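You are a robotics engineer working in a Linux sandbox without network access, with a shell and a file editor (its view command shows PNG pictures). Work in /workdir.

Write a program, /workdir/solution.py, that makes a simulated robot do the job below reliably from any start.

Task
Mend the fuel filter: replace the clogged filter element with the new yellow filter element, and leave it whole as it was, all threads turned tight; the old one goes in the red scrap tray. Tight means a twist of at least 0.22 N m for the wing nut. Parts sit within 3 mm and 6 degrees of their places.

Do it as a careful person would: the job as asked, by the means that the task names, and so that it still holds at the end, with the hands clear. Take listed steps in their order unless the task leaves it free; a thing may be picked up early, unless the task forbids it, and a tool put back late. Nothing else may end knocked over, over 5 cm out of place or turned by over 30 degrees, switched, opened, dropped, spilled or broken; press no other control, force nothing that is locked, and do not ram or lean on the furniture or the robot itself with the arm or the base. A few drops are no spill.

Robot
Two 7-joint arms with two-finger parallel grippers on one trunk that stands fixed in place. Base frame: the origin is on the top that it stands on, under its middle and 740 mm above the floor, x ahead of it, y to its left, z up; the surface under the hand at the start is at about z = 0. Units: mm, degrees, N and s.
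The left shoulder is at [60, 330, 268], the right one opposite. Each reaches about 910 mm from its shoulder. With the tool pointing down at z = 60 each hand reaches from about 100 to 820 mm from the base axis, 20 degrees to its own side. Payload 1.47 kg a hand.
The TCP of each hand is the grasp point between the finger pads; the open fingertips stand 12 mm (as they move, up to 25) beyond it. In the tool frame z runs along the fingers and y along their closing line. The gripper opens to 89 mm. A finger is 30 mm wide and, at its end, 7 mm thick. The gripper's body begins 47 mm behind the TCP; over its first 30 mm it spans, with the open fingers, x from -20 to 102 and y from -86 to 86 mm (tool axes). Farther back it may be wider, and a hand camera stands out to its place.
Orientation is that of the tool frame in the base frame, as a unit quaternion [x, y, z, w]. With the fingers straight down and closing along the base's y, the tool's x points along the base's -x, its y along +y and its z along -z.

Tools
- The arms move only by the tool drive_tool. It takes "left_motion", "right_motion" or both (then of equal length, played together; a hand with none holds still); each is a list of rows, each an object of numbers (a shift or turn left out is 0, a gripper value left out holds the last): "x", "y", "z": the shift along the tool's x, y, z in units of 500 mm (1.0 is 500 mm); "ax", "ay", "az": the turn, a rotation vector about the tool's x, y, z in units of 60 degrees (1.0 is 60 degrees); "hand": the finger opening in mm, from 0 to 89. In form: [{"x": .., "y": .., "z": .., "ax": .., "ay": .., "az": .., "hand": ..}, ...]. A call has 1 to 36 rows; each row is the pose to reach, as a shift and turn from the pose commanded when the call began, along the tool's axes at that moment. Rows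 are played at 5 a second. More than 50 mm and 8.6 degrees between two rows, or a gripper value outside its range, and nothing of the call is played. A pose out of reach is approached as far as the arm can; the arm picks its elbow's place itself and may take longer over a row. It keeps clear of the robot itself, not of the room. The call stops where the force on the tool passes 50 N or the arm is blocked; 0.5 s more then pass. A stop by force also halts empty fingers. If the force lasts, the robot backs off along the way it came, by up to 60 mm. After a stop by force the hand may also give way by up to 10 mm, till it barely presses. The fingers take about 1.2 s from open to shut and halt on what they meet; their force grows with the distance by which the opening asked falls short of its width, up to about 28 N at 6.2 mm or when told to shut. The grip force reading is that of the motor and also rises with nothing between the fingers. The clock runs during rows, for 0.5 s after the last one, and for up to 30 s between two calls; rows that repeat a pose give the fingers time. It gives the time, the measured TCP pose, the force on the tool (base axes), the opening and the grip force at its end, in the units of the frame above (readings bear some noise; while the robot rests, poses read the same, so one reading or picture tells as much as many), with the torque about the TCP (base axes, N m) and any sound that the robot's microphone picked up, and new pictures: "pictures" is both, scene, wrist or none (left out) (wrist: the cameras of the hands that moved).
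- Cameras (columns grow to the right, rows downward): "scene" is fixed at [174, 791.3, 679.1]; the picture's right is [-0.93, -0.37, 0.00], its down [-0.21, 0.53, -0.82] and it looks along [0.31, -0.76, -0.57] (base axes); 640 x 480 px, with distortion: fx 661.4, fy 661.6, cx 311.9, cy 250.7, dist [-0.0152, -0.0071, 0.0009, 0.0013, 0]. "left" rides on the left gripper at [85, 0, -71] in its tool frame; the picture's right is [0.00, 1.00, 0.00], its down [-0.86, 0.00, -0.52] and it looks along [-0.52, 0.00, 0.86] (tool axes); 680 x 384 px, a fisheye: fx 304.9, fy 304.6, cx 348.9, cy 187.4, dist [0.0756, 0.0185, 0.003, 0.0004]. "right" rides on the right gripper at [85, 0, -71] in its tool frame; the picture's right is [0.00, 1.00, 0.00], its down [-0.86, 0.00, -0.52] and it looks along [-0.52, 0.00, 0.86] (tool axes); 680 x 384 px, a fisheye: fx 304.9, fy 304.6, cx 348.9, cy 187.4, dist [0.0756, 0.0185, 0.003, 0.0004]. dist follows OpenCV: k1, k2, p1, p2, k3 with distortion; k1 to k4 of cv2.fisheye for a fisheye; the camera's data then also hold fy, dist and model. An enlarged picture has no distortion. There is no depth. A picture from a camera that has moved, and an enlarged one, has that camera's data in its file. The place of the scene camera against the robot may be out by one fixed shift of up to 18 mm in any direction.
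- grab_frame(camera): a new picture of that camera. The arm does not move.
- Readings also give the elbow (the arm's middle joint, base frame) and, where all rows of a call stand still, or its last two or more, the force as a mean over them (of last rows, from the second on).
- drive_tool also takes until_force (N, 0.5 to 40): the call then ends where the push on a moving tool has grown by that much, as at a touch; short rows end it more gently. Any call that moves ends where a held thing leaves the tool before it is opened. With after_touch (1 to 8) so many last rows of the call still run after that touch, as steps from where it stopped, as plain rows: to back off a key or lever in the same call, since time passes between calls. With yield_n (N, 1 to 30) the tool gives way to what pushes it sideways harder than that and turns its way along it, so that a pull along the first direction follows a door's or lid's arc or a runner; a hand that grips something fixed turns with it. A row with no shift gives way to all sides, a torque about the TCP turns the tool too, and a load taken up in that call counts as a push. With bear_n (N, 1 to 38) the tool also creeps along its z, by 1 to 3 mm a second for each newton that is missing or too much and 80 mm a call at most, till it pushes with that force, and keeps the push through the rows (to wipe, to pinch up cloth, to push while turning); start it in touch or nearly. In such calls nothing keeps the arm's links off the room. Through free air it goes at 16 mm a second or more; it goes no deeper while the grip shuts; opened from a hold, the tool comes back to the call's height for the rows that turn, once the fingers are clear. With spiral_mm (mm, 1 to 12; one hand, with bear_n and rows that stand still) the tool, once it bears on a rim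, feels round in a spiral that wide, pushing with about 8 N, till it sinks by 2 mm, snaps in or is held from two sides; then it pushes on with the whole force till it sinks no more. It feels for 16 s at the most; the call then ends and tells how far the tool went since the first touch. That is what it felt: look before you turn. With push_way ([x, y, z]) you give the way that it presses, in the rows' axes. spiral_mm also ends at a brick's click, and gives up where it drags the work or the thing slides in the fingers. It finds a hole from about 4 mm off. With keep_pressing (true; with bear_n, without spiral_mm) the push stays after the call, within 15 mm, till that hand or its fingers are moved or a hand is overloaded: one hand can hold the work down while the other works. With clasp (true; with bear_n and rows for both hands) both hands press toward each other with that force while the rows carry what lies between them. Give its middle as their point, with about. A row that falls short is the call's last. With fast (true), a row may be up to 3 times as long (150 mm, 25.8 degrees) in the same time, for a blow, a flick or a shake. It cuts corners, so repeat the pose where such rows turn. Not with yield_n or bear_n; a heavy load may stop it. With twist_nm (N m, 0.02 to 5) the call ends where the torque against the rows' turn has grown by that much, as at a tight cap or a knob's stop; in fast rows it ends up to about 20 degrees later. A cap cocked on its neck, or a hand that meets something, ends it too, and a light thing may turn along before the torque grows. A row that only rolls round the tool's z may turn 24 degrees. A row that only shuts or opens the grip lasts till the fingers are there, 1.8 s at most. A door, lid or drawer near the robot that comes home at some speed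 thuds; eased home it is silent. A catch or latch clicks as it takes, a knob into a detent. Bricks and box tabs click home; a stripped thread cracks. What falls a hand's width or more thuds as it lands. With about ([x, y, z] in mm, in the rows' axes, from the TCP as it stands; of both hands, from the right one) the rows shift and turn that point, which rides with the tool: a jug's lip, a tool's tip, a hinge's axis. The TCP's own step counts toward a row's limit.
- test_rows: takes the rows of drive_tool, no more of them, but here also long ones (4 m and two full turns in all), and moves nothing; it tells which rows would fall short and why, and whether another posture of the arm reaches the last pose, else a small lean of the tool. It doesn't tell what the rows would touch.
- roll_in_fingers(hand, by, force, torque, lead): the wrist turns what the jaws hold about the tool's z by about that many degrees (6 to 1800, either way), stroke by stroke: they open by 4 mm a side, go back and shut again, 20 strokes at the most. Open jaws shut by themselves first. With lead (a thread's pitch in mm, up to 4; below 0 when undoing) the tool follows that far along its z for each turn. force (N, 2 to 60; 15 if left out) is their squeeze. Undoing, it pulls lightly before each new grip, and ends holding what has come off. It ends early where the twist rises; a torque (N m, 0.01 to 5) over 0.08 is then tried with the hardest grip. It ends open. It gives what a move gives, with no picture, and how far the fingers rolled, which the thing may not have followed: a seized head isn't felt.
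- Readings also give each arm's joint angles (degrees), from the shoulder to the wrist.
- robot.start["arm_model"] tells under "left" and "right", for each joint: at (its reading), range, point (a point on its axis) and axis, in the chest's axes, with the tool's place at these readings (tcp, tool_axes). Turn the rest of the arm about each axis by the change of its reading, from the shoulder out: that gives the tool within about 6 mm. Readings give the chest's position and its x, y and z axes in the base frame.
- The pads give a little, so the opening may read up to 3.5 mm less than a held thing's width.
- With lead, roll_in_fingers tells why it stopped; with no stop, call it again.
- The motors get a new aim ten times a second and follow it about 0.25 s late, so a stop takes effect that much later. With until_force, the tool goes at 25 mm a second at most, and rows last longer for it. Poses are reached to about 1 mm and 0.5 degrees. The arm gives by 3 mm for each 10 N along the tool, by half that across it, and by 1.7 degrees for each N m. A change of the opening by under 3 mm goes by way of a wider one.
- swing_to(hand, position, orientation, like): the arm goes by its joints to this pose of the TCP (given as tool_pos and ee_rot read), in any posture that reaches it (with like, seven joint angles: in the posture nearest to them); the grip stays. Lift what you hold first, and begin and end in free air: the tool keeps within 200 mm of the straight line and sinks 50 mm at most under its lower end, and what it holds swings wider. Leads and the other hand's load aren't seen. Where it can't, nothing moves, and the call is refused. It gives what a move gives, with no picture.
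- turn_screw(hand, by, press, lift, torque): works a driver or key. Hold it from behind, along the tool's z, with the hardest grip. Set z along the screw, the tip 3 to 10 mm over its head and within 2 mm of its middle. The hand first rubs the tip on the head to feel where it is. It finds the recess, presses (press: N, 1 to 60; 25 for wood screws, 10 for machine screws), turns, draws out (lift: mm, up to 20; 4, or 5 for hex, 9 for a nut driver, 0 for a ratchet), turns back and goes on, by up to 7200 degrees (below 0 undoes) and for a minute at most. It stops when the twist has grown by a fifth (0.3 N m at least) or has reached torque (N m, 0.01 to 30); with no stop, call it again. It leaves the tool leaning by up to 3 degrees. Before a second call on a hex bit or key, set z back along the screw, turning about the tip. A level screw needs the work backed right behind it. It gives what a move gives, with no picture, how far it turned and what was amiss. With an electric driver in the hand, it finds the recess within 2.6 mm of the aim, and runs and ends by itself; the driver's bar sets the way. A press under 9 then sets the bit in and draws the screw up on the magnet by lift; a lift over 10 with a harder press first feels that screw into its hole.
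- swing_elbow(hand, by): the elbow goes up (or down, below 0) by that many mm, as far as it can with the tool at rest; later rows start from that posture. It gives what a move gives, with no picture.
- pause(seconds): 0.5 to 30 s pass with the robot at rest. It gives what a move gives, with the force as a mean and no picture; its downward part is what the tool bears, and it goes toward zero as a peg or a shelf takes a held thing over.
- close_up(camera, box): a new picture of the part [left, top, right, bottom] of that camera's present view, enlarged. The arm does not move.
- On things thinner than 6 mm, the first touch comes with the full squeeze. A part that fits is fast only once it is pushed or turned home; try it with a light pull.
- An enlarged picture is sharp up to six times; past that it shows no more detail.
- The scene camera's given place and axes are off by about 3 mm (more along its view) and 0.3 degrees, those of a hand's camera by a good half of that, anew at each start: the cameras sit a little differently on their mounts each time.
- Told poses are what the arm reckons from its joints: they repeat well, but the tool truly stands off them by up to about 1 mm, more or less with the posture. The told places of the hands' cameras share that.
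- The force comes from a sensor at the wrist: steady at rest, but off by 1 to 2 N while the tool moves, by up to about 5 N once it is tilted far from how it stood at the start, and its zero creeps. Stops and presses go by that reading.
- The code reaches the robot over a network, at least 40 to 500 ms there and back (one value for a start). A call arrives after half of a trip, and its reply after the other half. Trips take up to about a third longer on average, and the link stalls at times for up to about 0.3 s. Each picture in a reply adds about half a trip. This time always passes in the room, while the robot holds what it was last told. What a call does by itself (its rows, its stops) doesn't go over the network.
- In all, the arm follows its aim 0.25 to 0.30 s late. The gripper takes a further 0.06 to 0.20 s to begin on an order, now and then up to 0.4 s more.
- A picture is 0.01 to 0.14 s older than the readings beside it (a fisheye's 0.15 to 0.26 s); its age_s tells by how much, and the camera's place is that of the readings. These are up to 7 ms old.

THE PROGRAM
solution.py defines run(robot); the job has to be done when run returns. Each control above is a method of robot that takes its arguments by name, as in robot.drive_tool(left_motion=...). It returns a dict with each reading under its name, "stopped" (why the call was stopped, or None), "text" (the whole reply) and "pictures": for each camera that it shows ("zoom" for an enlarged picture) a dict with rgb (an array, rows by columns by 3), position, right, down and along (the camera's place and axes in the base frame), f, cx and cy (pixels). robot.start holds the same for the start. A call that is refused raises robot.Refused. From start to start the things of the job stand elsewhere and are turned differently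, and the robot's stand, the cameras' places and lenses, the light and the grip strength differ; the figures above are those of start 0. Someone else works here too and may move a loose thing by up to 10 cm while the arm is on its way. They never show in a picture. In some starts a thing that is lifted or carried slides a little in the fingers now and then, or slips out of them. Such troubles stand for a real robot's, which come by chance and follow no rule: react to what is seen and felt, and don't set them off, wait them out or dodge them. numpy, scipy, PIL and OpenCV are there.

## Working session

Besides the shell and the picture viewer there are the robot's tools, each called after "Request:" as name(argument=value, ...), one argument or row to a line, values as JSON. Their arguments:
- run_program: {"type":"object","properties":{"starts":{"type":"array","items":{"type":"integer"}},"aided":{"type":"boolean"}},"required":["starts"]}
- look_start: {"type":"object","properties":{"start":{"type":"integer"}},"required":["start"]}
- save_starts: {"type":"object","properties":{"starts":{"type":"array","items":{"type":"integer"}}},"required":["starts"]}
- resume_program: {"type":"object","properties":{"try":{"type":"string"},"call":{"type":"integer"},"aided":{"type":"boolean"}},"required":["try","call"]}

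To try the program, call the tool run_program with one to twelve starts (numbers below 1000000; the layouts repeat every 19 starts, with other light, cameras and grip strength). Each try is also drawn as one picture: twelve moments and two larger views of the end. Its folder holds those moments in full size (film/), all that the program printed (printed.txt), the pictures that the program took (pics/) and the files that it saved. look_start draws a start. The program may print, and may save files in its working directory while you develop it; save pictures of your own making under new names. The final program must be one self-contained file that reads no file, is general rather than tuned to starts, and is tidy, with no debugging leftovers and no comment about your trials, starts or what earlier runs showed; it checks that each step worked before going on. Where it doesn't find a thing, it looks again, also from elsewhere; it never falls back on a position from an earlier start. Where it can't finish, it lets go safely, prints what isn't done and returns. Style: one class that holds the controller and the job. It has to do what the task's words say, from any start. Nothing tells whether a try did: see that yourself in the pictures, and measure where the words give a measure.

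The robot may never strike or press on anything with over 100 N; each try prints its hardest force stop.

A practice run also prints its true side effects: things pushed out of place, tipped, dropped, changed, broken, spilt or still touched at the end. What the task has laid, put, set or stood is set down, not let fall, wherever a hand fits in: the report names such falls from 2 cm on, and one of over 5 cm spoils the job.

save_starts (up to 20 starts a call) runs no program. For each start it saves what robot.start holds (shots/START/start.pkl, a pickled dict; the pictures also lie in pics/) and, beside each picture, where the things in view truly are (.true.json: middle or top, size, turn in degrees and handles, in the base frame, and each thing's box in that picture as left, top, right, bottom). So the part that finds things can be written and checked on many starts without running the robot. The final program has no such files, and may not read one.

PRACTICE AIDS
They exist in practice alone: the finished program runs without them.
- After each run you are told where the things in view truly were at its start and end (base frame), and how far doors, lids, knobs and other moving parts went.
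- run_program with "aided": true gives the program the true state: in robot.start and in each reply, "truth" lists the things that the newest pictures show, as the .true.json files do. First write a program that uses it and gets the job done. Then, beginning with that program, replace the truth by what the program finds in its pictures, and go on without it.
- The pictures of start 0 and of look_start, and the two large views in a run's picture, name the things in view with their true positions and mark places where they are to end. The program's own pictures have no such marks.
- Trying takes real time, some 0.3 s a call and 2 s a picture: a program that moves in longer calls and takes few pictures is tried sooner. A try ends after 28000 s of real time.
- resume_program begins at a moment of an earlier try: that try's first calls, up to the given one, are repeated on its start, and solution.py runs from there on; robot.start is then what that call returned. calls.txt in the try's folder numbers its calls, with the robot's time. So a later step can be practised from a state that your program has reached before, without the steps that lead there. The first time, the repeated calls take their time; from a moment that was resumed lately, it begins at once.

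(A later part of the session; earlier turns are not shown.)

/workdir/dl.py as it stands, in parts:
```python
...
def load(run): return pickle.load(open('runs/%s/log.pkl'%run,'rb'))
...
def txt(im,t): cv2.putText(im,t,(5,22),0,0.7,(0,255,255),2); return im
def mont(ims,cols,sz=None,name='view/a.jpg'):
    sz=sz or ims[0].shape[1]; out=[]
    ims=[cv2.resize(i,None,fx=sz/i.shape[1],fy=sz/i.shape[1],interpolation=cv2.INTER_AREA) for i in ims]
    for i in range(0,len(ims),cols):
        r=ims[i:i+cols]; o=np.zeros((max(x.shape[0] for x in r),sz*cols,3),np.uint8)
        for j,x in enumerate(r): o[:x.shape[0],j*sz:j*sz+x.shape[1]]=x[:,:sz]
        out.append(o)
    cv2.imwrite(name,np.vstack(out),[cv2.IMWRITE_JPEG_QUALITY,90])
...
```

```bash
cd /workdir && cat src/b_find.py; cat dev_wrap.py; cat y1.py; cat ed.py
```

```text
# ---------------------------------------------------------------- finding things

CELL = 4.0
TABLE = np.dstack(np.meshgrid(np.arange(-160, 760, CELL), np.arange(-440, 780, CELL), [0.0], indexing='ij'))


def ramp(values, low, high):
    return np.clip((values - low) / (high - low), 0, 1)


def cell_of(point):
    return tuple(np.clip(np.rint((point[:2] - TABLE[0, 0, :2]) / CELL), 0, np.array(TABLE.shape[:2]) - 1).astype(int))


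def distance_to(mask):
    return ndimage.distance_transform_edt(~mask) * CELL if mask.any() else np.full(mask.shape, np.inf)


def closed(mask, radius):
    return distance_to(distance_to(mask) > radius) > radius - CELL


def from_above(view, image, z=0.0):
    """The image laid on the table's grid at height z."""
    return sample(image, project(view, TABLE + UP * z))


def cells_seen(view, hiding=(), z=0.0):
    """Which cells of the grid at height z the view shows, past the fingers and the hiding points."""
    seen = shows(view, TABLE.reshape(-1, 3) + UP * z).reshape(TABLE.shape[:2])
    return ndimage.binary_erosion(seen, iterations=2, border_value=1) & (from_above(view, covered(view, hiding, 12), z) == 0)


def covered(view, points, radius):
    """The pixels that these points cover, each taken as a ball."""
    mask = np.zeros(view.rgb.shape[:2], np.float32)
    points = np.reshape(points, (-1, 3))
    sizes = radius * view.focal[0] / norm(points - view.eye, axis=1)
    for pixel, size in zip(np.rint(project(view, points)), sizes):
        cv2.circle(mask, (int(pixel[0]), int(pixel[1])), int(size + 1), 1, -1)
    return mask


def table_tint(view):
    """The table's colour as this camera renders it."""
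    near = cells_seen(view) & (norm(TABLE - view.eye * (1, 1, 0), axis=2) < 350)
    return np.median(from_above(view, view.rgb)[near], axis=0)


def colour_maps(view, tint):
    """How much each pixel looks like each material (0 to 1), judged against the table's colour."""
    red, green, blue = np.moveaxis(np.log((cv2.GaussianBlur(view.rgb, (0, 0), 0.8) + 6.0) / (tint + 6)), -1, 0)
    redness, yellowness, light = red - green, (red + green) / 2 - blue, (red + green + blue) / 3
    plain = np.hypot(redness, yellowness) < 0.3
    shade = (np.quantile(light[plain], 0.7) if plain.any() else 0) - light
    maps = {'brass': ramp(yellowness, 0.15, 0.33) * ramp(yellowness - redness, 0.08, 0.25),
            'green': ramp(-redness, 0.1, 0.22) * ramp(yellowness, -0.45, -0.3),
            'red': ramp(redness, 0.3, 0.5)}
    maps['dark'] = ramp(shade, 0.7, 1.1) * (1 - np.max(list(maps.values()), axis=0))
    return {name: values.astype(np.float32) for name, values in maps.items()}


def bare_and_seen(view, known):
    """Which cells of the table the view shows bare, and which it shows at all past the known points."""
    light = np.log(cv2.GaussianBlur(view.rgb, (0, 0), 0.7).mean(axis=2) + 12).astype(np.float32)
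    marks = abs(light - cv2.medianBlur(light, 5)) + 0.6 * abs(light - cv2.GaussianBlur(light, (0, 0), 2)) > 0.09
    marks |= np.max([view.colours[name] for name in ('brass', 'green', 'red')], axis=0) > 0.6
    seen = cells_seen(view, known)
    return seen & ~closed((from_above(view, marks.astype(np.float32)) > 0.3) & seen, 45), seen


def clutter_heights(bare, seen):
    """Heights for all that is not bare table: each thing may rise steeply from its edge that faces the robot."""
    clutter = closed(ndimage.binary_opening(seen & ~bare, iterations=2), 50)
    heights = np.zeros(clutter.shape)
    for row in range(1, len(clutter)):
        heights[row] = np.clip(heights[row - 1] + 2.8 * CELL, 0, 270) * clutter[row]
    return heights


def shell(heights):
    """Points on the surface of a height map."""
    levels = np.arange(5, 275, 12)
    solid = heights[::3, ::3, None] > levels
    row, col, level = np.nonzero(solid & ~ndimage.binary_erosion(solid))
    return TABLE[3 * row, 3 * col] + np.outer(levels[level], UP)


def find_tray(view, hiding=()):
    """The pose of the red tray, or None where the view shows too little of it."""
    red = np.minimum(from_above(view, view.colours['red'], TRAY_FLOOR), from_above(view, view.colours['red'], TRAY_TOP))
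    seen = cells_seen(view, hiding, TRAY_FLOOR) & cells_seen(view, hiding, TRAY_TOP)
    evidence = ((2 * red - 1) * seen).astype(np.float32)
    offsets = (np.dstack(np.mgrid[-28:29, -28:29, :1]) * CELL).reshape(57, 57, 3)
    results = []
    for yaw in range(0, 180, 3):
        kernel = (abs(apply(pose(turn=-yaw * UP), offsets)[..., :2]) <= TRAY_HALF).all(axis=2)
        scores = cv2.filter2D(evidence, -1, (kernel / kernel.sum()).astype(np.float32), borderType=cv2.BORDER_CONSTANT)
        best = scores > scores.max() - 0.01
        results.append((scores.max(), pose(TABLE[best].mean(axis=0), yaw * UP)))
    score, place = max(results, key=lambda result: result[0])
    return place if score > 0.4 else None


def blobs(part, view, z, others=()):
    """Patches of about the part's size and colour at height z, other points aside: (strength, point)."""
    values = from_above(view, view.colours[part.colour] * (1 - covered(view, others, 5)), z) * cells_seen(view, z=z)
    width = part.size / 4.5 / CELL
    response = cv2.GaussianBlur(values, (0, 0), width) - cv2.GaussianBlur(values, (0, 0), 2.5 * width)
    peaks = (response == ndimage.maximum_filter(response, int(4 * width))) & (response > 0.04)
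    return sorted(zip(response[peaks], TABLE[peaks] + UP * z), key=lambda blob: -blob[0])


def find_standing(part, views, foot, others=()):
    """The place of a part that stands upright with its foot at this height, or None."""
    best, most = None, 0.2
    for view in views:
        for _, point in blobs(part, view, foot + part.height / 2, others)[:3]:
            away = unit((point - view.eye) * (1, 1, 0))
            guesses = [pose(point - part.middle + away * part.radius * share) for share in (0, 0.7)]
            place, agreement = best_fit(part, guesses, [view], [7 * X, 7 * Y])
            if agreement > most and has_colour(part, place, [view]):
                best, most = place, agreement
    return best


def find_filter(views):
    """The pose of the filter's base: under the canister, with its x along the brass fittings. None if unseen."""
    canister = find_standing(CANISTER, views, CANISTER.seat)
    if canister is None:
        return None
    places = [pose(canister[:3, 3] * (1, 1, 0), yaw * UP) for yaw in range(-180, 0, 3)]
    return max(places, key=lambda place: sum(sample(view.colours['brass'], project(view, apply(place, FITTINGS))).sum()
                                             for view in views))


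def attitudes(part):
    """Rotations that spread over all the ways in which a part can lie."""
    return [pose(turn=UP * azimuth) @ pose(turn=X * tilt) @ pose(turn=UP * spin)
            for tilt in range(0, 91 if part.reversible else 181, 18)
            for azimuth in np.linspace(0, 360, int(18 * np.sin(np.radians(tilt))) + 1, endpoint=False)
            for spin in (range(0, 180, 30 if tilt % 180 else 15) if part.wing else [0])]


def paint_in_sight(part, place, view):
    return apply(place, part.paint[in_sight(part, part.paint, apply(inv(place), view.eye))])


def matcher(part, view, centre):
    """A function that scores a part's attitude for each of many middles, by colour and coarse edges."""
    cell = view.focal[0] * part.size / 20 / norm(centre - view.eye)
    gx, gy = gradients(view, 1.6)
    power = (gx * gx + gy * gy).sum(axis=2) + 25
    layers = np.dstack([view.colours[part.colour], (gx * gx - gy * gy).sum(axis=2) / power, 2 * (gx * gy).sum(axis=2) / power])
    colour, *edges = cv2.split(cv2.resize(layers, None, fx=1 / cell, fy=1 / cell, interpolation=cv2.INTER_AREA))
    edges = [np.tanh(cv2.GaussianBlur(layer, (0, 0), 0.6) * cell / 3) for layer in edges]

    def correlate(layer, template):
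        return cv2.filter2D(layer, -1, template.astype(np.float32), borderType=cv2.BORDER_CONSTANT)

    def stamp(points, weights=None):
        cells = np.clip(np.rint((project(view, points) - project(view, centre)) / cell) + 14, 0, 28).astype(int)
        return np.bincount(cells[:, 1] * 29 + cells[:, 0], weights, 29 * 29).reshape(29, 29)

    around = correlate(colour, cv2.getStructuringElement(cv2.MORPH_ELLIPSE, (27, 27)))

    def score(place, middles):
        patch = stamp(paint_in_sight(part, place, view)) > 0
        overlap = 2 * correlate(colour, patch) / (patch.sum() + around + 20)
        points, _, normals = outline(part, place, view)
        doubled = (normals[:, 0] + 1j * normals[:, 1]) ** 2 / max(len(points), 1)
        lines = correlate(edges[0], stamp(points, doubled.real)) + correlate(edges[1], stamp(points, doubled.imag))
        return sample(overlap + lines, (project(view, middles) + 0.5) / cell - 0.5)

    return score


def recognise(part, views, centre):
    """The place of a part that lies in any way near the centre, or None."""
    steps = np.linspace(-0.6, 0.6, 19) * max(part.size, 65)
    middles = centre + np.array(list(itertools.product(steps, repeat=3)))
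    matchers = [matcher(part, view, centre) for view in views]
    guesses = []
    for attitude in attitudes(part):
        place = attitude @ pose(-part.middle)
        scores = np.mean([score(pose(centre) @ place, middles) for score in matchers], axis=0)
        scores[middles[:, 2] + lowest(part, place) < -7] = 0
        guesses.append((scores.max(), pose(middles[scores.argmax()]) @ place))
    tried, best, most = [], None, 0
    for _, guess in sorted(guesses, key=lambda guess: -guess[0])[:40]:
        axes = guess[:3, 2], guess[:3, 0] * bool(part.wing)
        if len(tried) == 10 or any(axes[0] @ a > 0.93 and norm(np.cross(axes[1], b)) < 0.35 for a, b in tried):
            continue
        tried.append(axes)
        place, agreement = fit(part, guess, views, np.eye(3) * part.size / 25, own_turns(part, guess, 10, 10), 5)
        evidence = (agreement - 0.12) * sum(len(outline(part, place, view)[0]) for view in views)
        if agreement > 0.2 and evidence > most and lowest(part, place) > -9 and has_colour(part, place, views):
            best, most = place, evidence
    return flipped(part, best) if best is not None and part.reversible and lean(best) > 90 else best


def has_colour(part, place, views):
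    paints = [(view, paint_in_sight(part, place, view)) for view in views]
    values = [sample(view.colours[part.colour], project(view, paint)) for view, paint in paints if len(paint)]
    return not values or np.concatenate(values).mean() > 0.15


# ---------------------------------------------------------------- choosing grips

PITCHES = (-30, -15, 0, 15, 30, 45, 60)


def closing_lines(part, place):
    """Pairs of a grip and the heading of a level line along which the fingers can close for it."""
    if part.wing:
        pairs = (part.top_grip, place[:3, 1]), (part.side_grip, place[:3, 0])
        return [(grip, heading(line)) for grip, line in pairs if abs(line[2]) < 0.72]
    headings = [heading(place[:3, 2]) + 90] if 25 < lean(place) < 155 else range(0, 180, 15)
    return list(itertools.product((part.top_grip, part.side_grip), headings))


def grip_stance(part, place, grip, yaw, pitch):
    """The stance for a grip, with the fingertips clear of what the part rests on; None if too little pad is left."""
    contact, reach, width = grip
    across, _, along = tool_pose((0, 0, 0, yaw, pitch))[:3, :3].T
    point = apply(place, UP * contact)
    for aside in (0, 8):
        tips = point + reach * along + aside * np.sign(across[2]) * across
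        lift = max(0, lowest(part, place) + 1 - (tips[2] - 15 * abs(across[2])))
        if reach + lift * along[2] >= 3:
            return np.r_[tips + UP * lift - fingertip(width) * along, yaw, pitch]
    return None


def squared(part, place_in_hand):
    """A part's pose in the tool frame once the pads have centred it between them."""
    axis = place_in_hand[:3, 2]
    result = nudged(part, place_in_hand, np.r_[0, 0, 0, np.degrees(np.cross(axis, unit(axis * (1, 0, 1))))])
    result[1, 3] = 0
    return result


def alike(stance, other):
    return (abs(stance - other) < (15, 15, 25, 25, 10)).all()


def strain(arm, stance):
    """How awkward a stance is: turned, tilted, tilted back toward the shoulder, or with the wrist near a post."""
    tool = tool_pose(stance)
    backward = norm(tool[:2, 2]) - tool[:2, 2] @ unit(stance[:2] - arm.shoulder)
    crowding = max(200 - norm(apply(tool, -250 * UP)[:2] - POST_FEET[:, :2], axis=1).min(), 0)
    return 0.03 * abs(stance[3]) + 0.1 * abs(stance[4]) + 15 * backward + 0.3 * crowding


def opening_for(width):
    return min(width + 17, 89)


import pickle, time, traceback
NAMES={'wing nut':'wing nut','canister':'filter canister','spring plate':'spring plate','clogged element':'clogged filter element','new element':'yellow filter element'}
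class Spy:
    def __init__(s,robot): s.r=robot; s.start=robot.start; s.Refused=robot.Refused; s.truth={}; s.n={}; s.note(robot.start); s.pic=None
    def note(s,r):
        for o in r.get('truth') or (): s.truth[o['name']]=o
    def __getattr__(s,k):
        f=getattr(s.r,k)
        def g(**a):
            s.n[k]=s.n.get(k,0)+1
            r=f(**a); s.note(r); return r
        return g
class Dev(FilterMender):
    log=[]; lines=[]
    def recover(s): s.say('SETBACK',__import__('sys').exc_info()[1]); super().recover()
    def say(s,*a): s.lines.append(' '.join(map(str,['[%d|%d]'%(s.reading['time'],sum(s.robot.n.values())),*a])))
    def tr(s,part):
        o=s.robot.truth.get(NAMES[part.name]); return o and (o['centre'],o['foot_top_z'][0],o['tilt'],o['yaw'])
    def pl(s,part,P): return None if P is None else (apply(P,part.middle).round(1).tolist(),round(float(lowest(part,P)),1),round(lean(P)))
    def view_of(s,p):
        v=super().view_of(p); q=dict(p); q['rgb']=cv2.imencode('.jpg',p['rgb'],[cv2.IMWRITE_JPEG_QUALITY,95,cv2.IMWRITE_JPEG_SAMPLING_FACTOR,cv2.IMWRITE_JPEG_SAMPLING_FACTOR_444])[1]
        s.log.append(dict(tag=[f.name for f in traceback.extract_stack()][-3],pic=q,truth=dict(s.robot.truth),hand=s.arm.name,tool=s.tool(),w=s.opening(),shift=s.arm.shift,tint=s.arm.tint,time=s.reading['time'],places=dict(s.places),held=s.held and s.held.name,in_hand=s.in_hand)); return v
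    def calibrate(s,t):
        super().calibrate(t); s.say('filter',s.filter[:2,3].round(1),round(heading(s.filter[:,0])),'shift',s.arm.shift.round(1),'tray',s.tray[:2,3].round(),'new',s.pl(NEW,s.places.get(NEW.name)),s.tr(NEW))
    def approach(s,part):
        st=super().approach(part); s.say('grip',part.name,s.arm.name,st is not None and st.round().tolist(),s.width); return st
    def rake(s,part): s.say('RAKE',s.pl(part,s.places[part.name])); super().rake(part)
    def bring_over(s,spots):
        st=super().bring_over(spots); s.say('  over',st.round().tolist()); return st
    def regard(s):
        a=s.in_hand; super().regard()
        if s.in_hand is not a: s.say('  slid',(s.in_hand-a)[:3,3].round(1),'pitch',round(upright_pitch(s.in_hand)),s.pl(s.held,s.tool()@s.in_hand),s.tr(s.held))
    def examine(s,part,point):
        P=super().examine(part,point); s.say('  examine',s.arm.name,point.round().tolist(),s.pl(part,P),s.tr(part)); return P
    def drive(s,rows,**k):
        r=super().drive(rows,**k)
        if 'fell short' in s.reading['text'] or 'reach' in s.reading['text']: s.say('  short',[l[:200] for l in s.reading['text'].split('\n') if 'reach' in l or 'short' in l])
        if 'bear_n' in k and not s.held: s.say('  raked',r,s.stance().round())
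        elif 'bear_n' in k: s.say('  spiral',r and r[30:60],'foot',round(s.foot(),1),((s.tool()@s.in_hand)[:2,3]-s.filter[:2,3]).round(1))
        elif r and ('until_force' not in k or 'asked' not in r): s.say('  stop',r[:60],s.stance().round(),s.opening())
        elif r and s.held: s.say('  touch foot',round(s.foot(),1),np.round(s.read('ft_force')).tolist())
        return r
    def twist(s):
        t=super().twist()
        if abs(t)>0.3: s.say('  twist',round(t,2),'yaw',round(s.stance()[3],1),'foot',round(s.foot(),1))
        return t
    def check_seat(s,part,h):
        try: super().check_seat(part,h)
        finally: s.say('  seat',part.name,s.tr(part))
def run(robot):
    d=Dev(Spy(robot)); t0=time.process_time()
    try: d.run()
    except Exception: traceback.print_exc()
    d.say(d.robot.n,'cpu',round(time.process_time()-t0)); pickle.dump(d.log,open('log.pkl','wb')); open('log.txt','w').write('\n'.join(d.lines)+'\n')
# dev: lay the new element (or others) against the leaflet, then recover it
def lay_near(d,part,target,yaw):
    """side-grip a standing part at pitch 60, turn to -30 so it lies, and put it at target"""
    place=d.places.pop(part.name); d.width=part.side_grip[2]
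    for y in(-120,-150,-90,-180,-60):
        st=grip_stance(part,place,part.side_grip,y,60)
        if gap(tool_pose(st),hand_boxes(opening_for(d.width)),d.obstacles())>3 and d.travel(d.above(st),st): break
    else: raise RuntimeError('dev: no side grip')
    d.drive([{'hand':opening_for(d.width)}]); d.glide(st,5,until_force=6); d.drive([{'hand':0}])
    d.held,d.in_hand=part,squared(part,inv(d.tool())@place); d.glide(raised(st,150))
    st=d.stance_on(np.r_[target,0],yaw,-30); d.go_to(raised(st,130)); d.glide(raised(st,-5),4,until_force=4); return st
def run(robot):
    d=Dev(Spy(robot))
    try:
        d.survey(); d.measure_stud(); d.move(NEW,d.park); d.use(d.right)
        o=d.robot.truth['leaflet']; F=pose([*o['centre'][:2],0],UP*o['yaw']); n=-F[:3,1]
        edge=lambda a,off:(apply(F,(a,-o['size'][1]/2-off,0)))[:2]
        st=lay_near(d,NEW,edge(150,75),o['yaw'])
        d.release(); 
        # push it against the leaflet with shut fingers
        d.drive([{'hand':0}]); p=edge(150,130); y=wrap(o['yaw']+180)-180 if False else o['yaw']
        d.go_to((*p,200,y,0)); d.glide((*p,25+22,y,0),5,until_force=5); d.glide((*edge(150,58),25+22,y,0),2,until_force=5); d.glide((*edge(150,80),25+22,y,0)); d.glide((*edge(150,80),250,y,0))
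        d.say('placed'); d.move(NEW,d.park); d.say('DONE',d.tr(NEW))
    except Exception: traceback.print_exc()
    d.say(d.robot.n); pickle.dump(d.log,open('log.pkl','wb')); open('log.txt','w').write('\n'.join(d.lines)+'\n')
class Ed:
    def __init__(s,f): s.f=f; s.t=open(f).read()
    def __call__(s,a,b):
        assert s.t.count(a)==1,(s.t.count(a),a)
        s.t=s.t.replace(a,b); open(s.f,'w').write(s.t)
    def span(s,a,z,b):
        assert s.t.count(a)==1,(s.t.count(a),a)
        i=s.t.index(a); j=s.t.index(z,i); s.t=s.t[:i]+b+s.t[j:]; open(s.f,'w').write(s.t)
A,B,C=Ed('src/a_geom.py'),Ed('src/b_find.py'),Ed('src/c_job.py')
```

Request:
run_program(
  starts=[1001,1002,1003,1004],
  aided=false,
)

```text
start 1001: the program ran to its end; ended at 690 s after 367 calls; force stops 0; side effects: none; picture: runs/019_start1001/film.png
truly, at the start (base frame, mm): yellow filter element middle [290.0, 231.0, 36.0], turned -38.0 degrees; filter canister middle [305.0, 30.0, 108.0], turned -90.0 degrees; wing nut middle [305.0, 30.0, 177.0], turned -90.0 degrees; red scrap tray top [305.0, -255.0, 4.0], turned -90.0 degrees; leaflet middle [599.0, 160.0, 133.0], turned -93.0 degrees
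truly, at the end (base frame, mm): yellow filter element middle [306.0, 31.0, 94.0], turned -38.0 degrees; filter canister middle [305.0, 29.0, 108.0], turned -90.0 degrees; wing nut middle [305.0, 30.0, 177.0], turned -88.0 degrees; clogged filter element middle [305.0, -257.0, 40.0], turned -90.0 degrees; red scrap tray top [305.0, -255.0, 4.0], turned -90.0 degrees; scrap tray middle [305.0, -255.0, 18.0], turned -90.0 degrees
The filter is mended.

start 1002: the program ran to its end; ended at 668 s after 368 calls; force stops 0; side effects: none; picture: runs/019_start1002/film.png
truly, at the start (base frame, mm): yellow filter element middle [245.0, 202.0, 36.0], turned -141.0 degrees; filter canister middle [305.0, -20.0, 108.0], turned -90.0 degrees; wing nut middle [305.0, -20.0, 177.0], turned -90.0 degrees; red scrap tray top [305.0, -305.0, 4.0], turned -90.0 degrees; leaflet middle [526.0, 183.0, 133.0], turned -78.0 degrees; scrap tray middle [305.0, -305.0, 18.0], turned -90.0 degrees
truly, at the end (base frame, mm): yellow filter element middle [305.0, -20.0, 94.0], turned -137.0 degrees; filter canister middle [304.0, -20.0, 108.0], turned -90.0 degrees; wing nut middle [305.0, -20.0, 177.0], turned -91.0 degrees; clogged filter element middle [307.0, -307.0, 40.0], turned -90.0 degrees; red scrap tray top [305.0, -305.0, 4.0], turned -90.0 degrees; scrap tray middle [305.0, -305.0, 18.0], turned -90.0 degrees
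The filter is mended.

start 1003: the program ran to its end; ended at 460 s after 301 calls; force stops 2, the hardest at 71 N; side effects: none; picture: runs/019_start1003/film.png
truly, at the start (base frame, mm): yellow filter element middle [190.0, 181.0, 36.0], turned -143.0 degrees; filter canister middle [255.0, 30.0, 108.0], turned -90.0 degrees; wing nut middle [255.0, 30.0, 177.0], turned -90.0 degrees; red scrap tray top [255.0, -255.0, 4.0], turned -90.0 degrees; leaflet middle [492.0, 180.0, 133.0], turned -81.0 degrees
truly, at the end (base frame, mm): yellow filter element middle [255.0, 31.0, 94.0], turned -143.0 degrees; spring plate middle [256.0, 31.0, 139.0], turned -91.0 degrees; filter canister middle [203.0, 369.0, 36.0], turned 172.0 degrees; wing nut middle [460.0, -150.0, 11.0], turned -29.0 degrees; clogged filter element middle [256.0, -254.0, 40.0], turned -90.0 degrees; red scrap tray top [255.0, -255.0, 4.0], turned -90.0 degrees; scrap tray middle [255.0, -255.0, 18.0], turned -90.0 degrees
Trying again: the right arm stopped short (stopped in row 1 (right hand): the force on the tool passed its limit at 71 N (the readings are from after the stop); the commanded pose is now the measured one).
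Trying again: the canister slipped out of the fingers.
Gave up: the right arm stopped short (stopped in row 10 (right hand): the force on the tool passed its limit at 50 N (the readings are from after the stop); the commanded pose is now the measured one). Not done: fit the canister; screw the wing nut on tight; see that the clogged element is still in the tray.

start 1004: the program ran to its end; ended at 700 s after 421 calls; force stops 0; side effects: none; picture: runs/019_start1004/film.png
truly, at the start (base frame, mm): yellow filter element middle [223.0, 166.0, 36.0], turned 90.0 degrees; filter canister middle [255.0, 30.0, 108.0], turned -90.0 degrees; wing nut middle [255.0, 30.0, 177.0], turned -90.0 degrees; red scrap tray top [255.0, -255.0, 4.0], turned -90.0 degrees; leaflet middle [542.0, 233.0, 133.0], turned -86.0 degrees; scrap tray middle [255.0, -255.0, 18.0], turned -90.0 degrees
truly, at the end (base frame, mm): yellow filter element middle [255.0, 30.0, 94.0], turned 90.0 degrees; filter canister middle [254.0, 30.0, 108.0], turned -94.0 degrees; wing nut middle [255.0, 30.0, 177.0], turned -92.0 degrees; clogged filter element middle [258.0, -257.0, 40.0], turned -90.0 degrees; red scrap tray top [255.0, -255.0, 4.0], turned -90.0 degrees; scrap tray middle [255.0, -255.0, 18.0], turned -90.0 degrees
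The filter is mended.
```

```bash
cd /workdir && ls runs/019_start1003 runs/019_start1003/film && ls runs/019_start1003/pics | wc -l && awk '{print substr($0,1,170)}' runs/019_start1003/calls.txt | sed -n '225,305p'
```

```text
runs/019_start1003:
calls.txt
film
film.png
pics
printed.txt
solution.py

runs/019_start1003/film:
00_0s.png
01_21s.png
02_44s.png
03_70s.png
04_102s.png
05_133s.png
06_157s.png
07_198s.png
08_248s.png
09_309s.png
10_385s.png
11_460s.png
96
225 386.5 s drive_tool
226 387.9 s drive_tool
227 389.0 s pause
228 389.1 s close_up
229 389.7 s test_rows
230 392.5 s drive_tool
231 394.9 s drive_tool
232 396.1 s pause
233 396.1 s close_up
234 397.1 s drive_tool
235 400.8 s drive_tool
236 402.8 s drive_tool
237 407.8 s drive_tool
238 409.1 s drive_tool
239 410.2 s pause
240 410.3 s close_up
241 410.6 s test_rows
242 411.6 s drive_tool
243 414.1 s drive_tool
244 415.2 s pause
245 417.3 s drive_tool
246 418.7 s drive_tool
247 419.6 s drive_tool
248 419.8 s test_rows
249 420.8 s drive_tool
250 421.9 s pause
251 422.0 s close_up
252 422.2 s test_rows
253 425.5 s drive_tool
254 426.6 s pause
255 426.7 s close_up
256 428.9 s test_rows
257 429.8 s drive_tool
258 430.9 s pause
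259 431.0 s grab_frame
260 431.4 s test_rows
261 435.0 s drive_tool
262 436.1 s pause
263 436.2 s close_up
264 436.4 s test_rows
265 438.4 s drive_tool
266 439.6 s pause
267 439.7 s close_up
268 442.3 s test_rows
269 442.6 s test_rows
270 442.8 s test_rows
271 443.1 s test_rows
272 443.2 s test_rows
273 443.5 s test_rows
274 443.7 s test_rows
275 444.0 s test_rows
276 444.1 s test_rows
277 444.4 s test_rows
278 444.5 s test_rows
279 444.8 s test_rows
280 444.9 s test_rows
281 445.2 s test_rows
282 445.3 s test_rows
283 445.6 s test_rows
284 445.9 s test_rows
285 446.2 s test_rows
286 446.3 s test_rows
287 446.6 s test_rows
288 446.8 s test_rows
289 447.1 s test_rows
290 447.2 s test_rows
291 449.2 s drive_tool
292 450.9 s drive_tool
293 452.0 s pause
294 452.1 s close_up
295 452.3 s test_rows
296 452.5 s test_rows
297 452.6 s test_rows
298 455.1 s drive_tool
299 456.2 s pause
300 456.3 s test_rows
301 459.9 s drive_tool
```

View /workdir/runs/019_start1003/film.png

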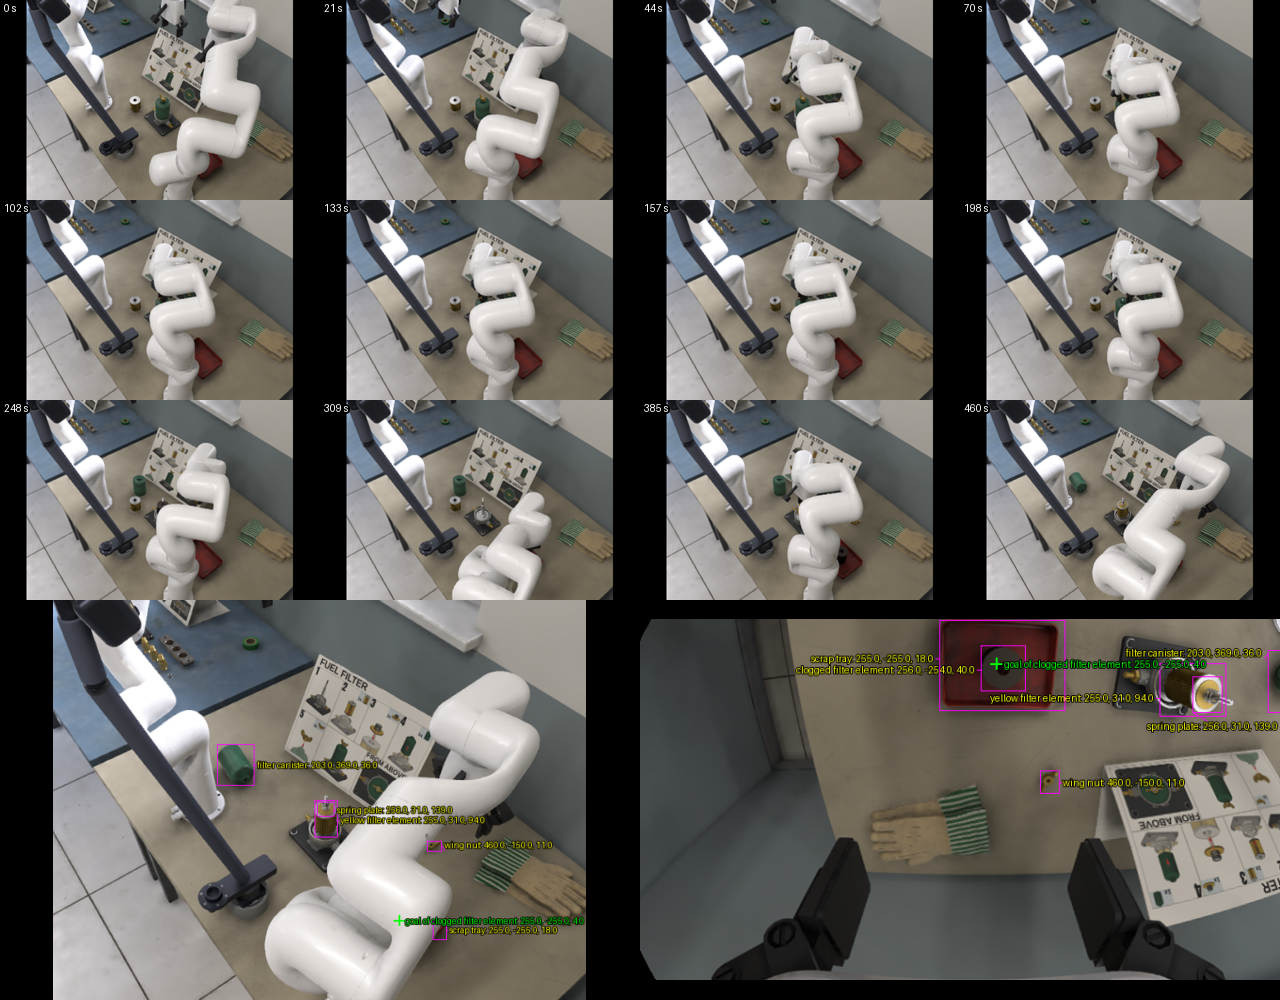

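```bash
cd /workdir && ls runs/019_start1003/pics | tail -30; cat runs/019_start1003/printed.txt; cat dl.py | head -40
```

```text
227_zoom.json
227_zoom.png
232_zoom.json
232_zoom.png
241_zoom.json
241_zoom.png
246_zoom.json
246_zoom.png
255_zoom.json
255_zoom.png
260_zoom.json
260_zoom.png
267_zoom.json
267_zoom.png
272_zoom.json
272_zoom.png
280_zoom.json
280_zoom.png
291_zoom.json
291_zoom.png
295_zoom.json
295_zoom.png
300_right.json
300_right.png
304_zoom.json
304_zoom.png
308_zoom.json
308_zoom.png
335_zoom.json
335_zoom.png
Trying again: the right arm stopped short (stopped in row 1 (right hand): the force on the tool passed its limit at 71 N (the readings are from after the stop); the commanded pose is now the measured one).
Trying again: the canister slipped out of the fingers.
Gave up: the right arm stopped short (stopped in row 10 (right hand): the force on the tool passed its limit at 50 N (the readings are from after the stop); the commanded pose is now the measured one). Not done: fit the canister; screw the wing nut on tight; see that the clogged element is still in the tray.
import pickle,time,sys,glob
import os
for f in ('a_geom','b_find'):
    if os.path.exists('src/%s.py'%f): exec(open('src/%s.py'%f).read())
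PART={'wing nut':NUT,'filter canister':CANISTER,'spring plate':PLATE,'clogged filter element':OLD,'yellow filter element':NEW}
X,Y,Z=np.eye(3)
def load(run): return pickle.load(open('runs/%s/log.pkl'%run,'rb'))
def V(e,shift=np.zeros(3)):
    p=dict(e['pic']); p['position']=np.array(p['position'],float)
    if p['rgb'].ndim<3: p['rgb']=cv2.imdecode(p['rgb'],1)
    return make_view(p,e['tool'],e['w'],shift)
def tp(o): return pose([*o['centre'][:2],o['foot_top_z'][0]],UP*o['yaw'])
def draw(part,place,v,col=(0,0,255),im=None,k=1):
    if im is None: im=cv2.resize(v.rgb[:,:,::-1],None,fx=k,fy=k,interpolation=cv2.INTER_CUBIC).copy()
    e=contours(part,apply(inv(place),v.eye)); P=apply(place,e[:,:3]); P=P[shows(v,P)]
    for u in project(v,P): cv2.circle(im,tuple(np.rint((u*k+(k-1)/2)*8).astype(int)),9,col,-1,cv2.LINE_AA,3)
    return im
def txt(im,t): cv2.putText(im,t,(5,22),0,0.7,(0,255,255),2); return im
def mont(ims,cols,sz=None,name='view/a.jpg'):
    sz=sz or ims[0].shape[1]; out=[]
    ims=[cv2.resize(i,None,fx=sz/i.shape[1],fy=sz/i.shape[1],interpolation=cv2.INTER_AREA) for i in ims]
    for i in range(0,len(ims),cols):
        r=ims[i:i+cols]; o=np.zeros((max(x.shape[0] for x in r),sz*cols,3),np.uint8)
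        for j,x in enumerate(r): o[:x.shape[0],j*sz:j*sz+x.shape[1]]=x[:,:sz]
        out.append(o)
    cv2.imwrite(name,np.vstack(out),[cv2.IMWRITE_JPEG_QUALITY,90])
R13=['013_start%d'%s for s in (1,7,9,10,11,15,16,18)]
def calib(st,part=None,verbose=False,z=0):
    part=part or NUT
    P=pose([0,0,z])@tp(st[0]['truth']['wing nut']); A=[];b=[];qs=[]
    for e in st:
        v=V(e); Q,q=fit(part,P,[v],[3*X,3*Y],[3*Z]); qs.append(round(q,2)); d=apply(Q,part.middle+UP*2)-v.eye
        M=(np.eye(3)-np.outer(d/d[2],UP))@v.tool[:3,:3]; A.append(np.c_[np.eye(2),-M[:2]]); b.append(Q[:2,3])
    A=np.vstack(A); b=np.concatenate(b); x=np.linalg.lstsq(A,b,rcond=None)[0]
    if verbose: print('F',(x[:2]-P[:2,3]).round(2),'c',x[2:].round(2),'res',(A@x-b).round(1),qs)
    return x[:2],x[2:]
def VV(e):
    v=V(e,e['shift']); v.colours=colour_maps(v,e['tint']); return v
BY={p.name:p for p in PARTS}
```

```bash
cd /workdir && rm -f view/a.jpg && cat > t20.py <<'E'
import sys,json
from dl import *
run=sys.argv[1]; fs=sorted(glob.glob('runs/%s/pics/*.png'%run))[int(sys.argv[2]):][:int(sys.argv[3]) if len(sys.argv)>3 else 12]
ims=[]
for f in fs:
    j=json.load(open(f[:-3]+'json')); print(f.split('/')[-1],np.round(j['position']),np.round(j['along'],2))
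    ims.append(txt(cv2.imread(f),f.split('/')[-1]))
mont(ims,4,380)
E
python t20.py 019_start1003 -12
```

```text
246_zoom.png [283. -90. 221.] [ 0.52  0.   -0.86]
255_zoom.png [283. -90. 226.] [ 0.52  0.   -0.86]
260_zoom.png [168.  30. 302.] [ 0.52  0.   -0.85]
267_zoom.png [169.  31. 300.] [ 0.52 -0.   -0.85]
272_zoom.png [194. 270. 228.] [ 0.52 -0.   -0.85]
280_zoom.png [195. 270. 283.] [ 0.52  0.   -0.86]
291_zoom.png [170.  30. 376.] [ 0.52  0.   -0.86]
295_zoom.png [255. 116. 376.] [-0.   -0.52 -0.86]
300_right.png [255. 115. 410.] [-0.   -0.52 -0.86]
304_zoom.png [ 584. -154.  377.] [-0.   -0.52 -0.86]
308_zoom.png [ 439. -150.  286.] [ 0.37 -0.37 -0.86]
335_zoom.png [ 610. -194.  376.] [ 0.37 -0.37 -0.86]
```

View /workdir/view/a.jpg

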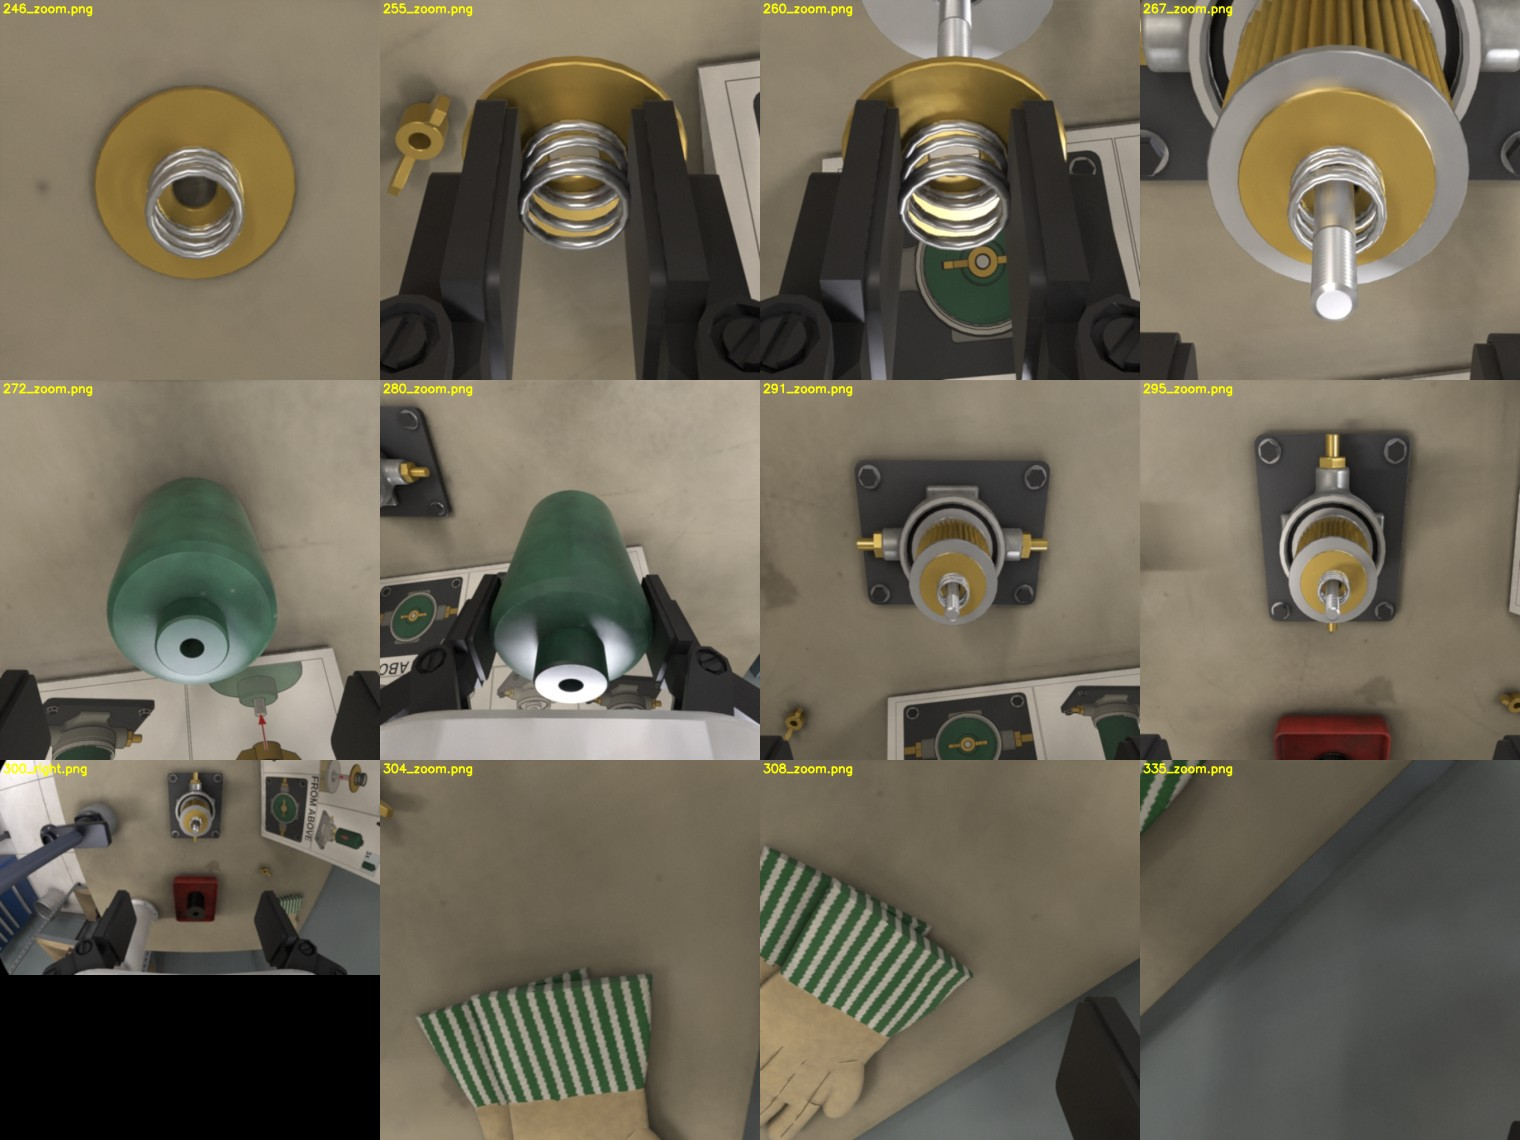

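```bash
cd /workdir && rm -f view/a.jpg && python t20.py 019_start1003 -36 24 && awk '{printf "%s %s %s | ", $1,$2,$4}' runs/019_start1003/calls.txt | cut -c2000-6000
```

```text
051_zoom.png [253. 116. 274.] [ 0.   -0.52 -0.86]
056_zoom.png [340.  32. 273.] [-0.52 -0.01 -0.86]
060_zoom.png [256. 115. 311.] [ 0.   -0.51 -0.86]
066_zoom.png [253. 115. 334.] [ 0.01 -0.51 -0.86]
111_zoom.png [170.  31. 293.] [ 0.52 -0.   -0.86]
117_zoom.png [ 386. -108.  222.] [ 0.45 -0.26 -0.86]
124_zoom.png [ 387. -107.  221.] [ 0.45 -0.26 -0.86]
129_zoom.png [170.  30. 280.] [ 0.51 -0.   -0.86]
138_zoom.png [169.  30. 354.] [ 0.52  0.   -0.86]
143_zoom.png [195. 270. 285.] [ 0.52  0.   -0.86]
150_zoom.png [195. 269. 229.] [ 0.52  0.01 -0.86]
156_zoom.png [167.  31. 301.] [ 0.52 -0.   -0.85]
162_zoom.png [168.  31. 296.] [ 0.52 -0.   -0.86]
168_zoom.png [283. -89. 227.] [ 0.52 -0.01 -0.85]
175_zoom.png [284. -91. 220.] [ 0.52  0.   -0.85]
186_zoom.png [170.  29. 275.] [ 0.51  0.   -0.86]
194_zoom.png [170.  30. 342.] [ 0.51  0.   -0.86]
201_right.png [ 171. -254.  410.] [ 0.52  0.   -0.86]
205_zoom.png [ 171. -254.  276.] [ 0.51  0.   -0.86]
212_zoom.png [ 171. -253.  222.] [ 0.5  -0.   -0.86]
219_zoom.png [107. 183. 221.] [ 0.52  0.   -0.86]
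227_zoom.png [104. 182. 270.] [ 0.52  0.   -0.86]
232_zoom.png [168.  30. 347.] [ 0.52  0.   -0.86]
241_zoom.png [169.  32. 273.] [ 0.52 -0.   -0.86]
101 194.7 drive_tool | 102 195.8 pause | 103 195.9 close_up | 104 197.7 drive_tool | 105 201.3 drive_tool | 106 203.3 drive_tool | 107 208.4 drive_tool | 108 210.6 drive_tool | 109 211.7 pause | 110 211.8 close_up | 111 212.3 test_rows | 112 214.3 drive_tool | 113 215.5 drive_tool | 114 216.6 pause | 115 216.7 close_up | 116 222.0 drive_tool | 117 225.1 drive_tool | 118 226.3 drive_tool | 119 227.8 drive_tool | 120 228.9 pause | 121 229.0 close_up | 122 229.4 test_rows | 123 231.6 drive_tool | 124 233.2 drive_tool | 125 234.6 pause | 126 234.7 close_up | 127 235.7 drive_tool | 128 239.3 drive_tool | 129 240.8 drive_tool | 130 244.2 drive_tool | 131 245.4 pause | 132 245.5 close_up | 133 245.9 test_rows | 134 247.5 drive_tool | 135 248.6 drive_tool | 136 249.7 pause | 137 249.8 close_up | 138 255.1 drive_tool | 139 258.1 drive_tool | 140 259.3 drive_tool | 141 261.2 drive_tool | 142 262.3 pause | 143 262.4 close_up | 144 262.9 test_rows | 145 264.5 drive_tool | 146 265.4 drive_tool | 147 266.5 pause | 148 267.9 drive_tool | 149 269.3 drive_tool | 150 269.6 test_rows | 151 270.9 drive_tool | 152 272.3 drive_tool | 153 273.4 pause | 154 273.5 close_up | 155 274.5 drive_tool | 156 278.1 drive_tool | 157 280.1 drive_tool | 158 285.2 drive_tool | 159 287.0 drive_tool | 160 288.1 pause | 161 288.2 close_up | 162 288.6 test_rows | 163 291.6 drive_tool | 164 291.7 test_rows | 165 293.1 drive_tool | 166 294.2 pause | 167 294.3 grab_frame | 168 295.0 test_rows | 169 296.5 drive_tool | 170 297.6 pause | 171 297.7 close_up | 172 303.0 drive_tool | 173 306.0 drive_tool | 174 307.2 drive_tool | 175 308.6 drive_tool | 176 309.8 pause | 177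 309.9 close_up | 178 310.5 test_rows | 179 311.3 drive_tool | 180 315.2 drive_tool | 181 316.0 drive_tool | 182 317.7 drive_tool | 183 318.8 pause | 184 318.9 close_up | 185 319.8 drive_tool | 186 323.7 drive_tool | 187 325.7 drive_tool | 188 330.7 drive_tool | 189 332.2 drive_tool | 190 333.3 pause | 191 333.4 close_up | 192 333.7 test_rows | 193 334.7 drive_tool | 194 336.4 drive_tool | 195 337.5 pause | 196 337.6 close_up | 197 338.6 drive_tool | 198 343.7 drive_tool | 199 348.7 drive_tool | 200 349.9 drive_tool | 201 351.1 drive_tool | 202 352.6 drive_tool | 203 353.7 pause | 204 353.8 close_up | 205 354.3 test_rows | 206 356.1 drive_tool | 207 357.5 drive_tool | 208 358.6 pause | 209 358.7 close_up | 210 359.7 drive_tool | 211 364.8 drive_tool | 212 365.8 drive_tool | 213 367.3 drive_tool | 214 372.3 drive_tool | 215 373.8 drive_tool | 216 374.9 pause | 217 375.0 close_up | 218 375.4 test_rows | 219 376.2 drive_tool | 220 377.8 drive_tool | 221 378.9 pause | 222 379.1 close_up | 223 380.1 drive_tool | 224 385.2 drive_tool | 225 386.5 drive_tool | 226 387.9 drive_tool | 227 389.0 pause | 228 389.1 close_up | 229 389.7 test_rows | 230 392.5 drive_tool | 231 394.9 drive_tool | 232 396.1 pause | 233 396.1 close_up | 234 397.1 drive_tool | 235 400.8 drive_tool | 236 402.8 drive_tool | 237 407.8 drive_tool | 238 409.1 drive_tool | 239 410.2 pause | 240 410.3 close_up | 241 410.6 test_rows | 242 411.6 drive_tool | 243 414.1 drive_tool | 244 415.2 pause | 245 417.3 drive_tool | 246 418.7 drive_tool | 247 419.6 drive_tool | 248 419.8 test_rows | 249 420.8 drive_tool | 250 421.9 pause | 251 422.0 close_up | 252 422.2 test_rows | 253 425.5 drive_tool | 254 426.6 pause | 255 426.7 close_up | 256 428.9 test_rows | 257 429.8 drive_tool | 258 430.9 pause | 259 431.0 grab_frame |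 260 431.4 test_rows | 261 435.0 drive_tool | 262 436.1 pause | 263 436.2 close_up | 264 436.4 test_rows | 265 438.4 drive_tool | 266 439.6 pause | 267 439.7 close_up | 268 442.3 test_rows | 269 442.6 test_rows | 270 442.8 test_rows | 271 443.1 test_rows | 272 443.2 test_rows | 273 443.5 test_rows | 274 443.7 test_rows | 275 444.0 test_rows | 276 444.1 test_rows | 277 444.4 test_rows | 278 444.5 test_rows | 279 444.8 test_rows | 280 444.9 test_rows | 281 445.2 test_rows | 282 445.3 test_rows | 283 445.6 test_rows | 284 445.9 test_rows | 285 446
```

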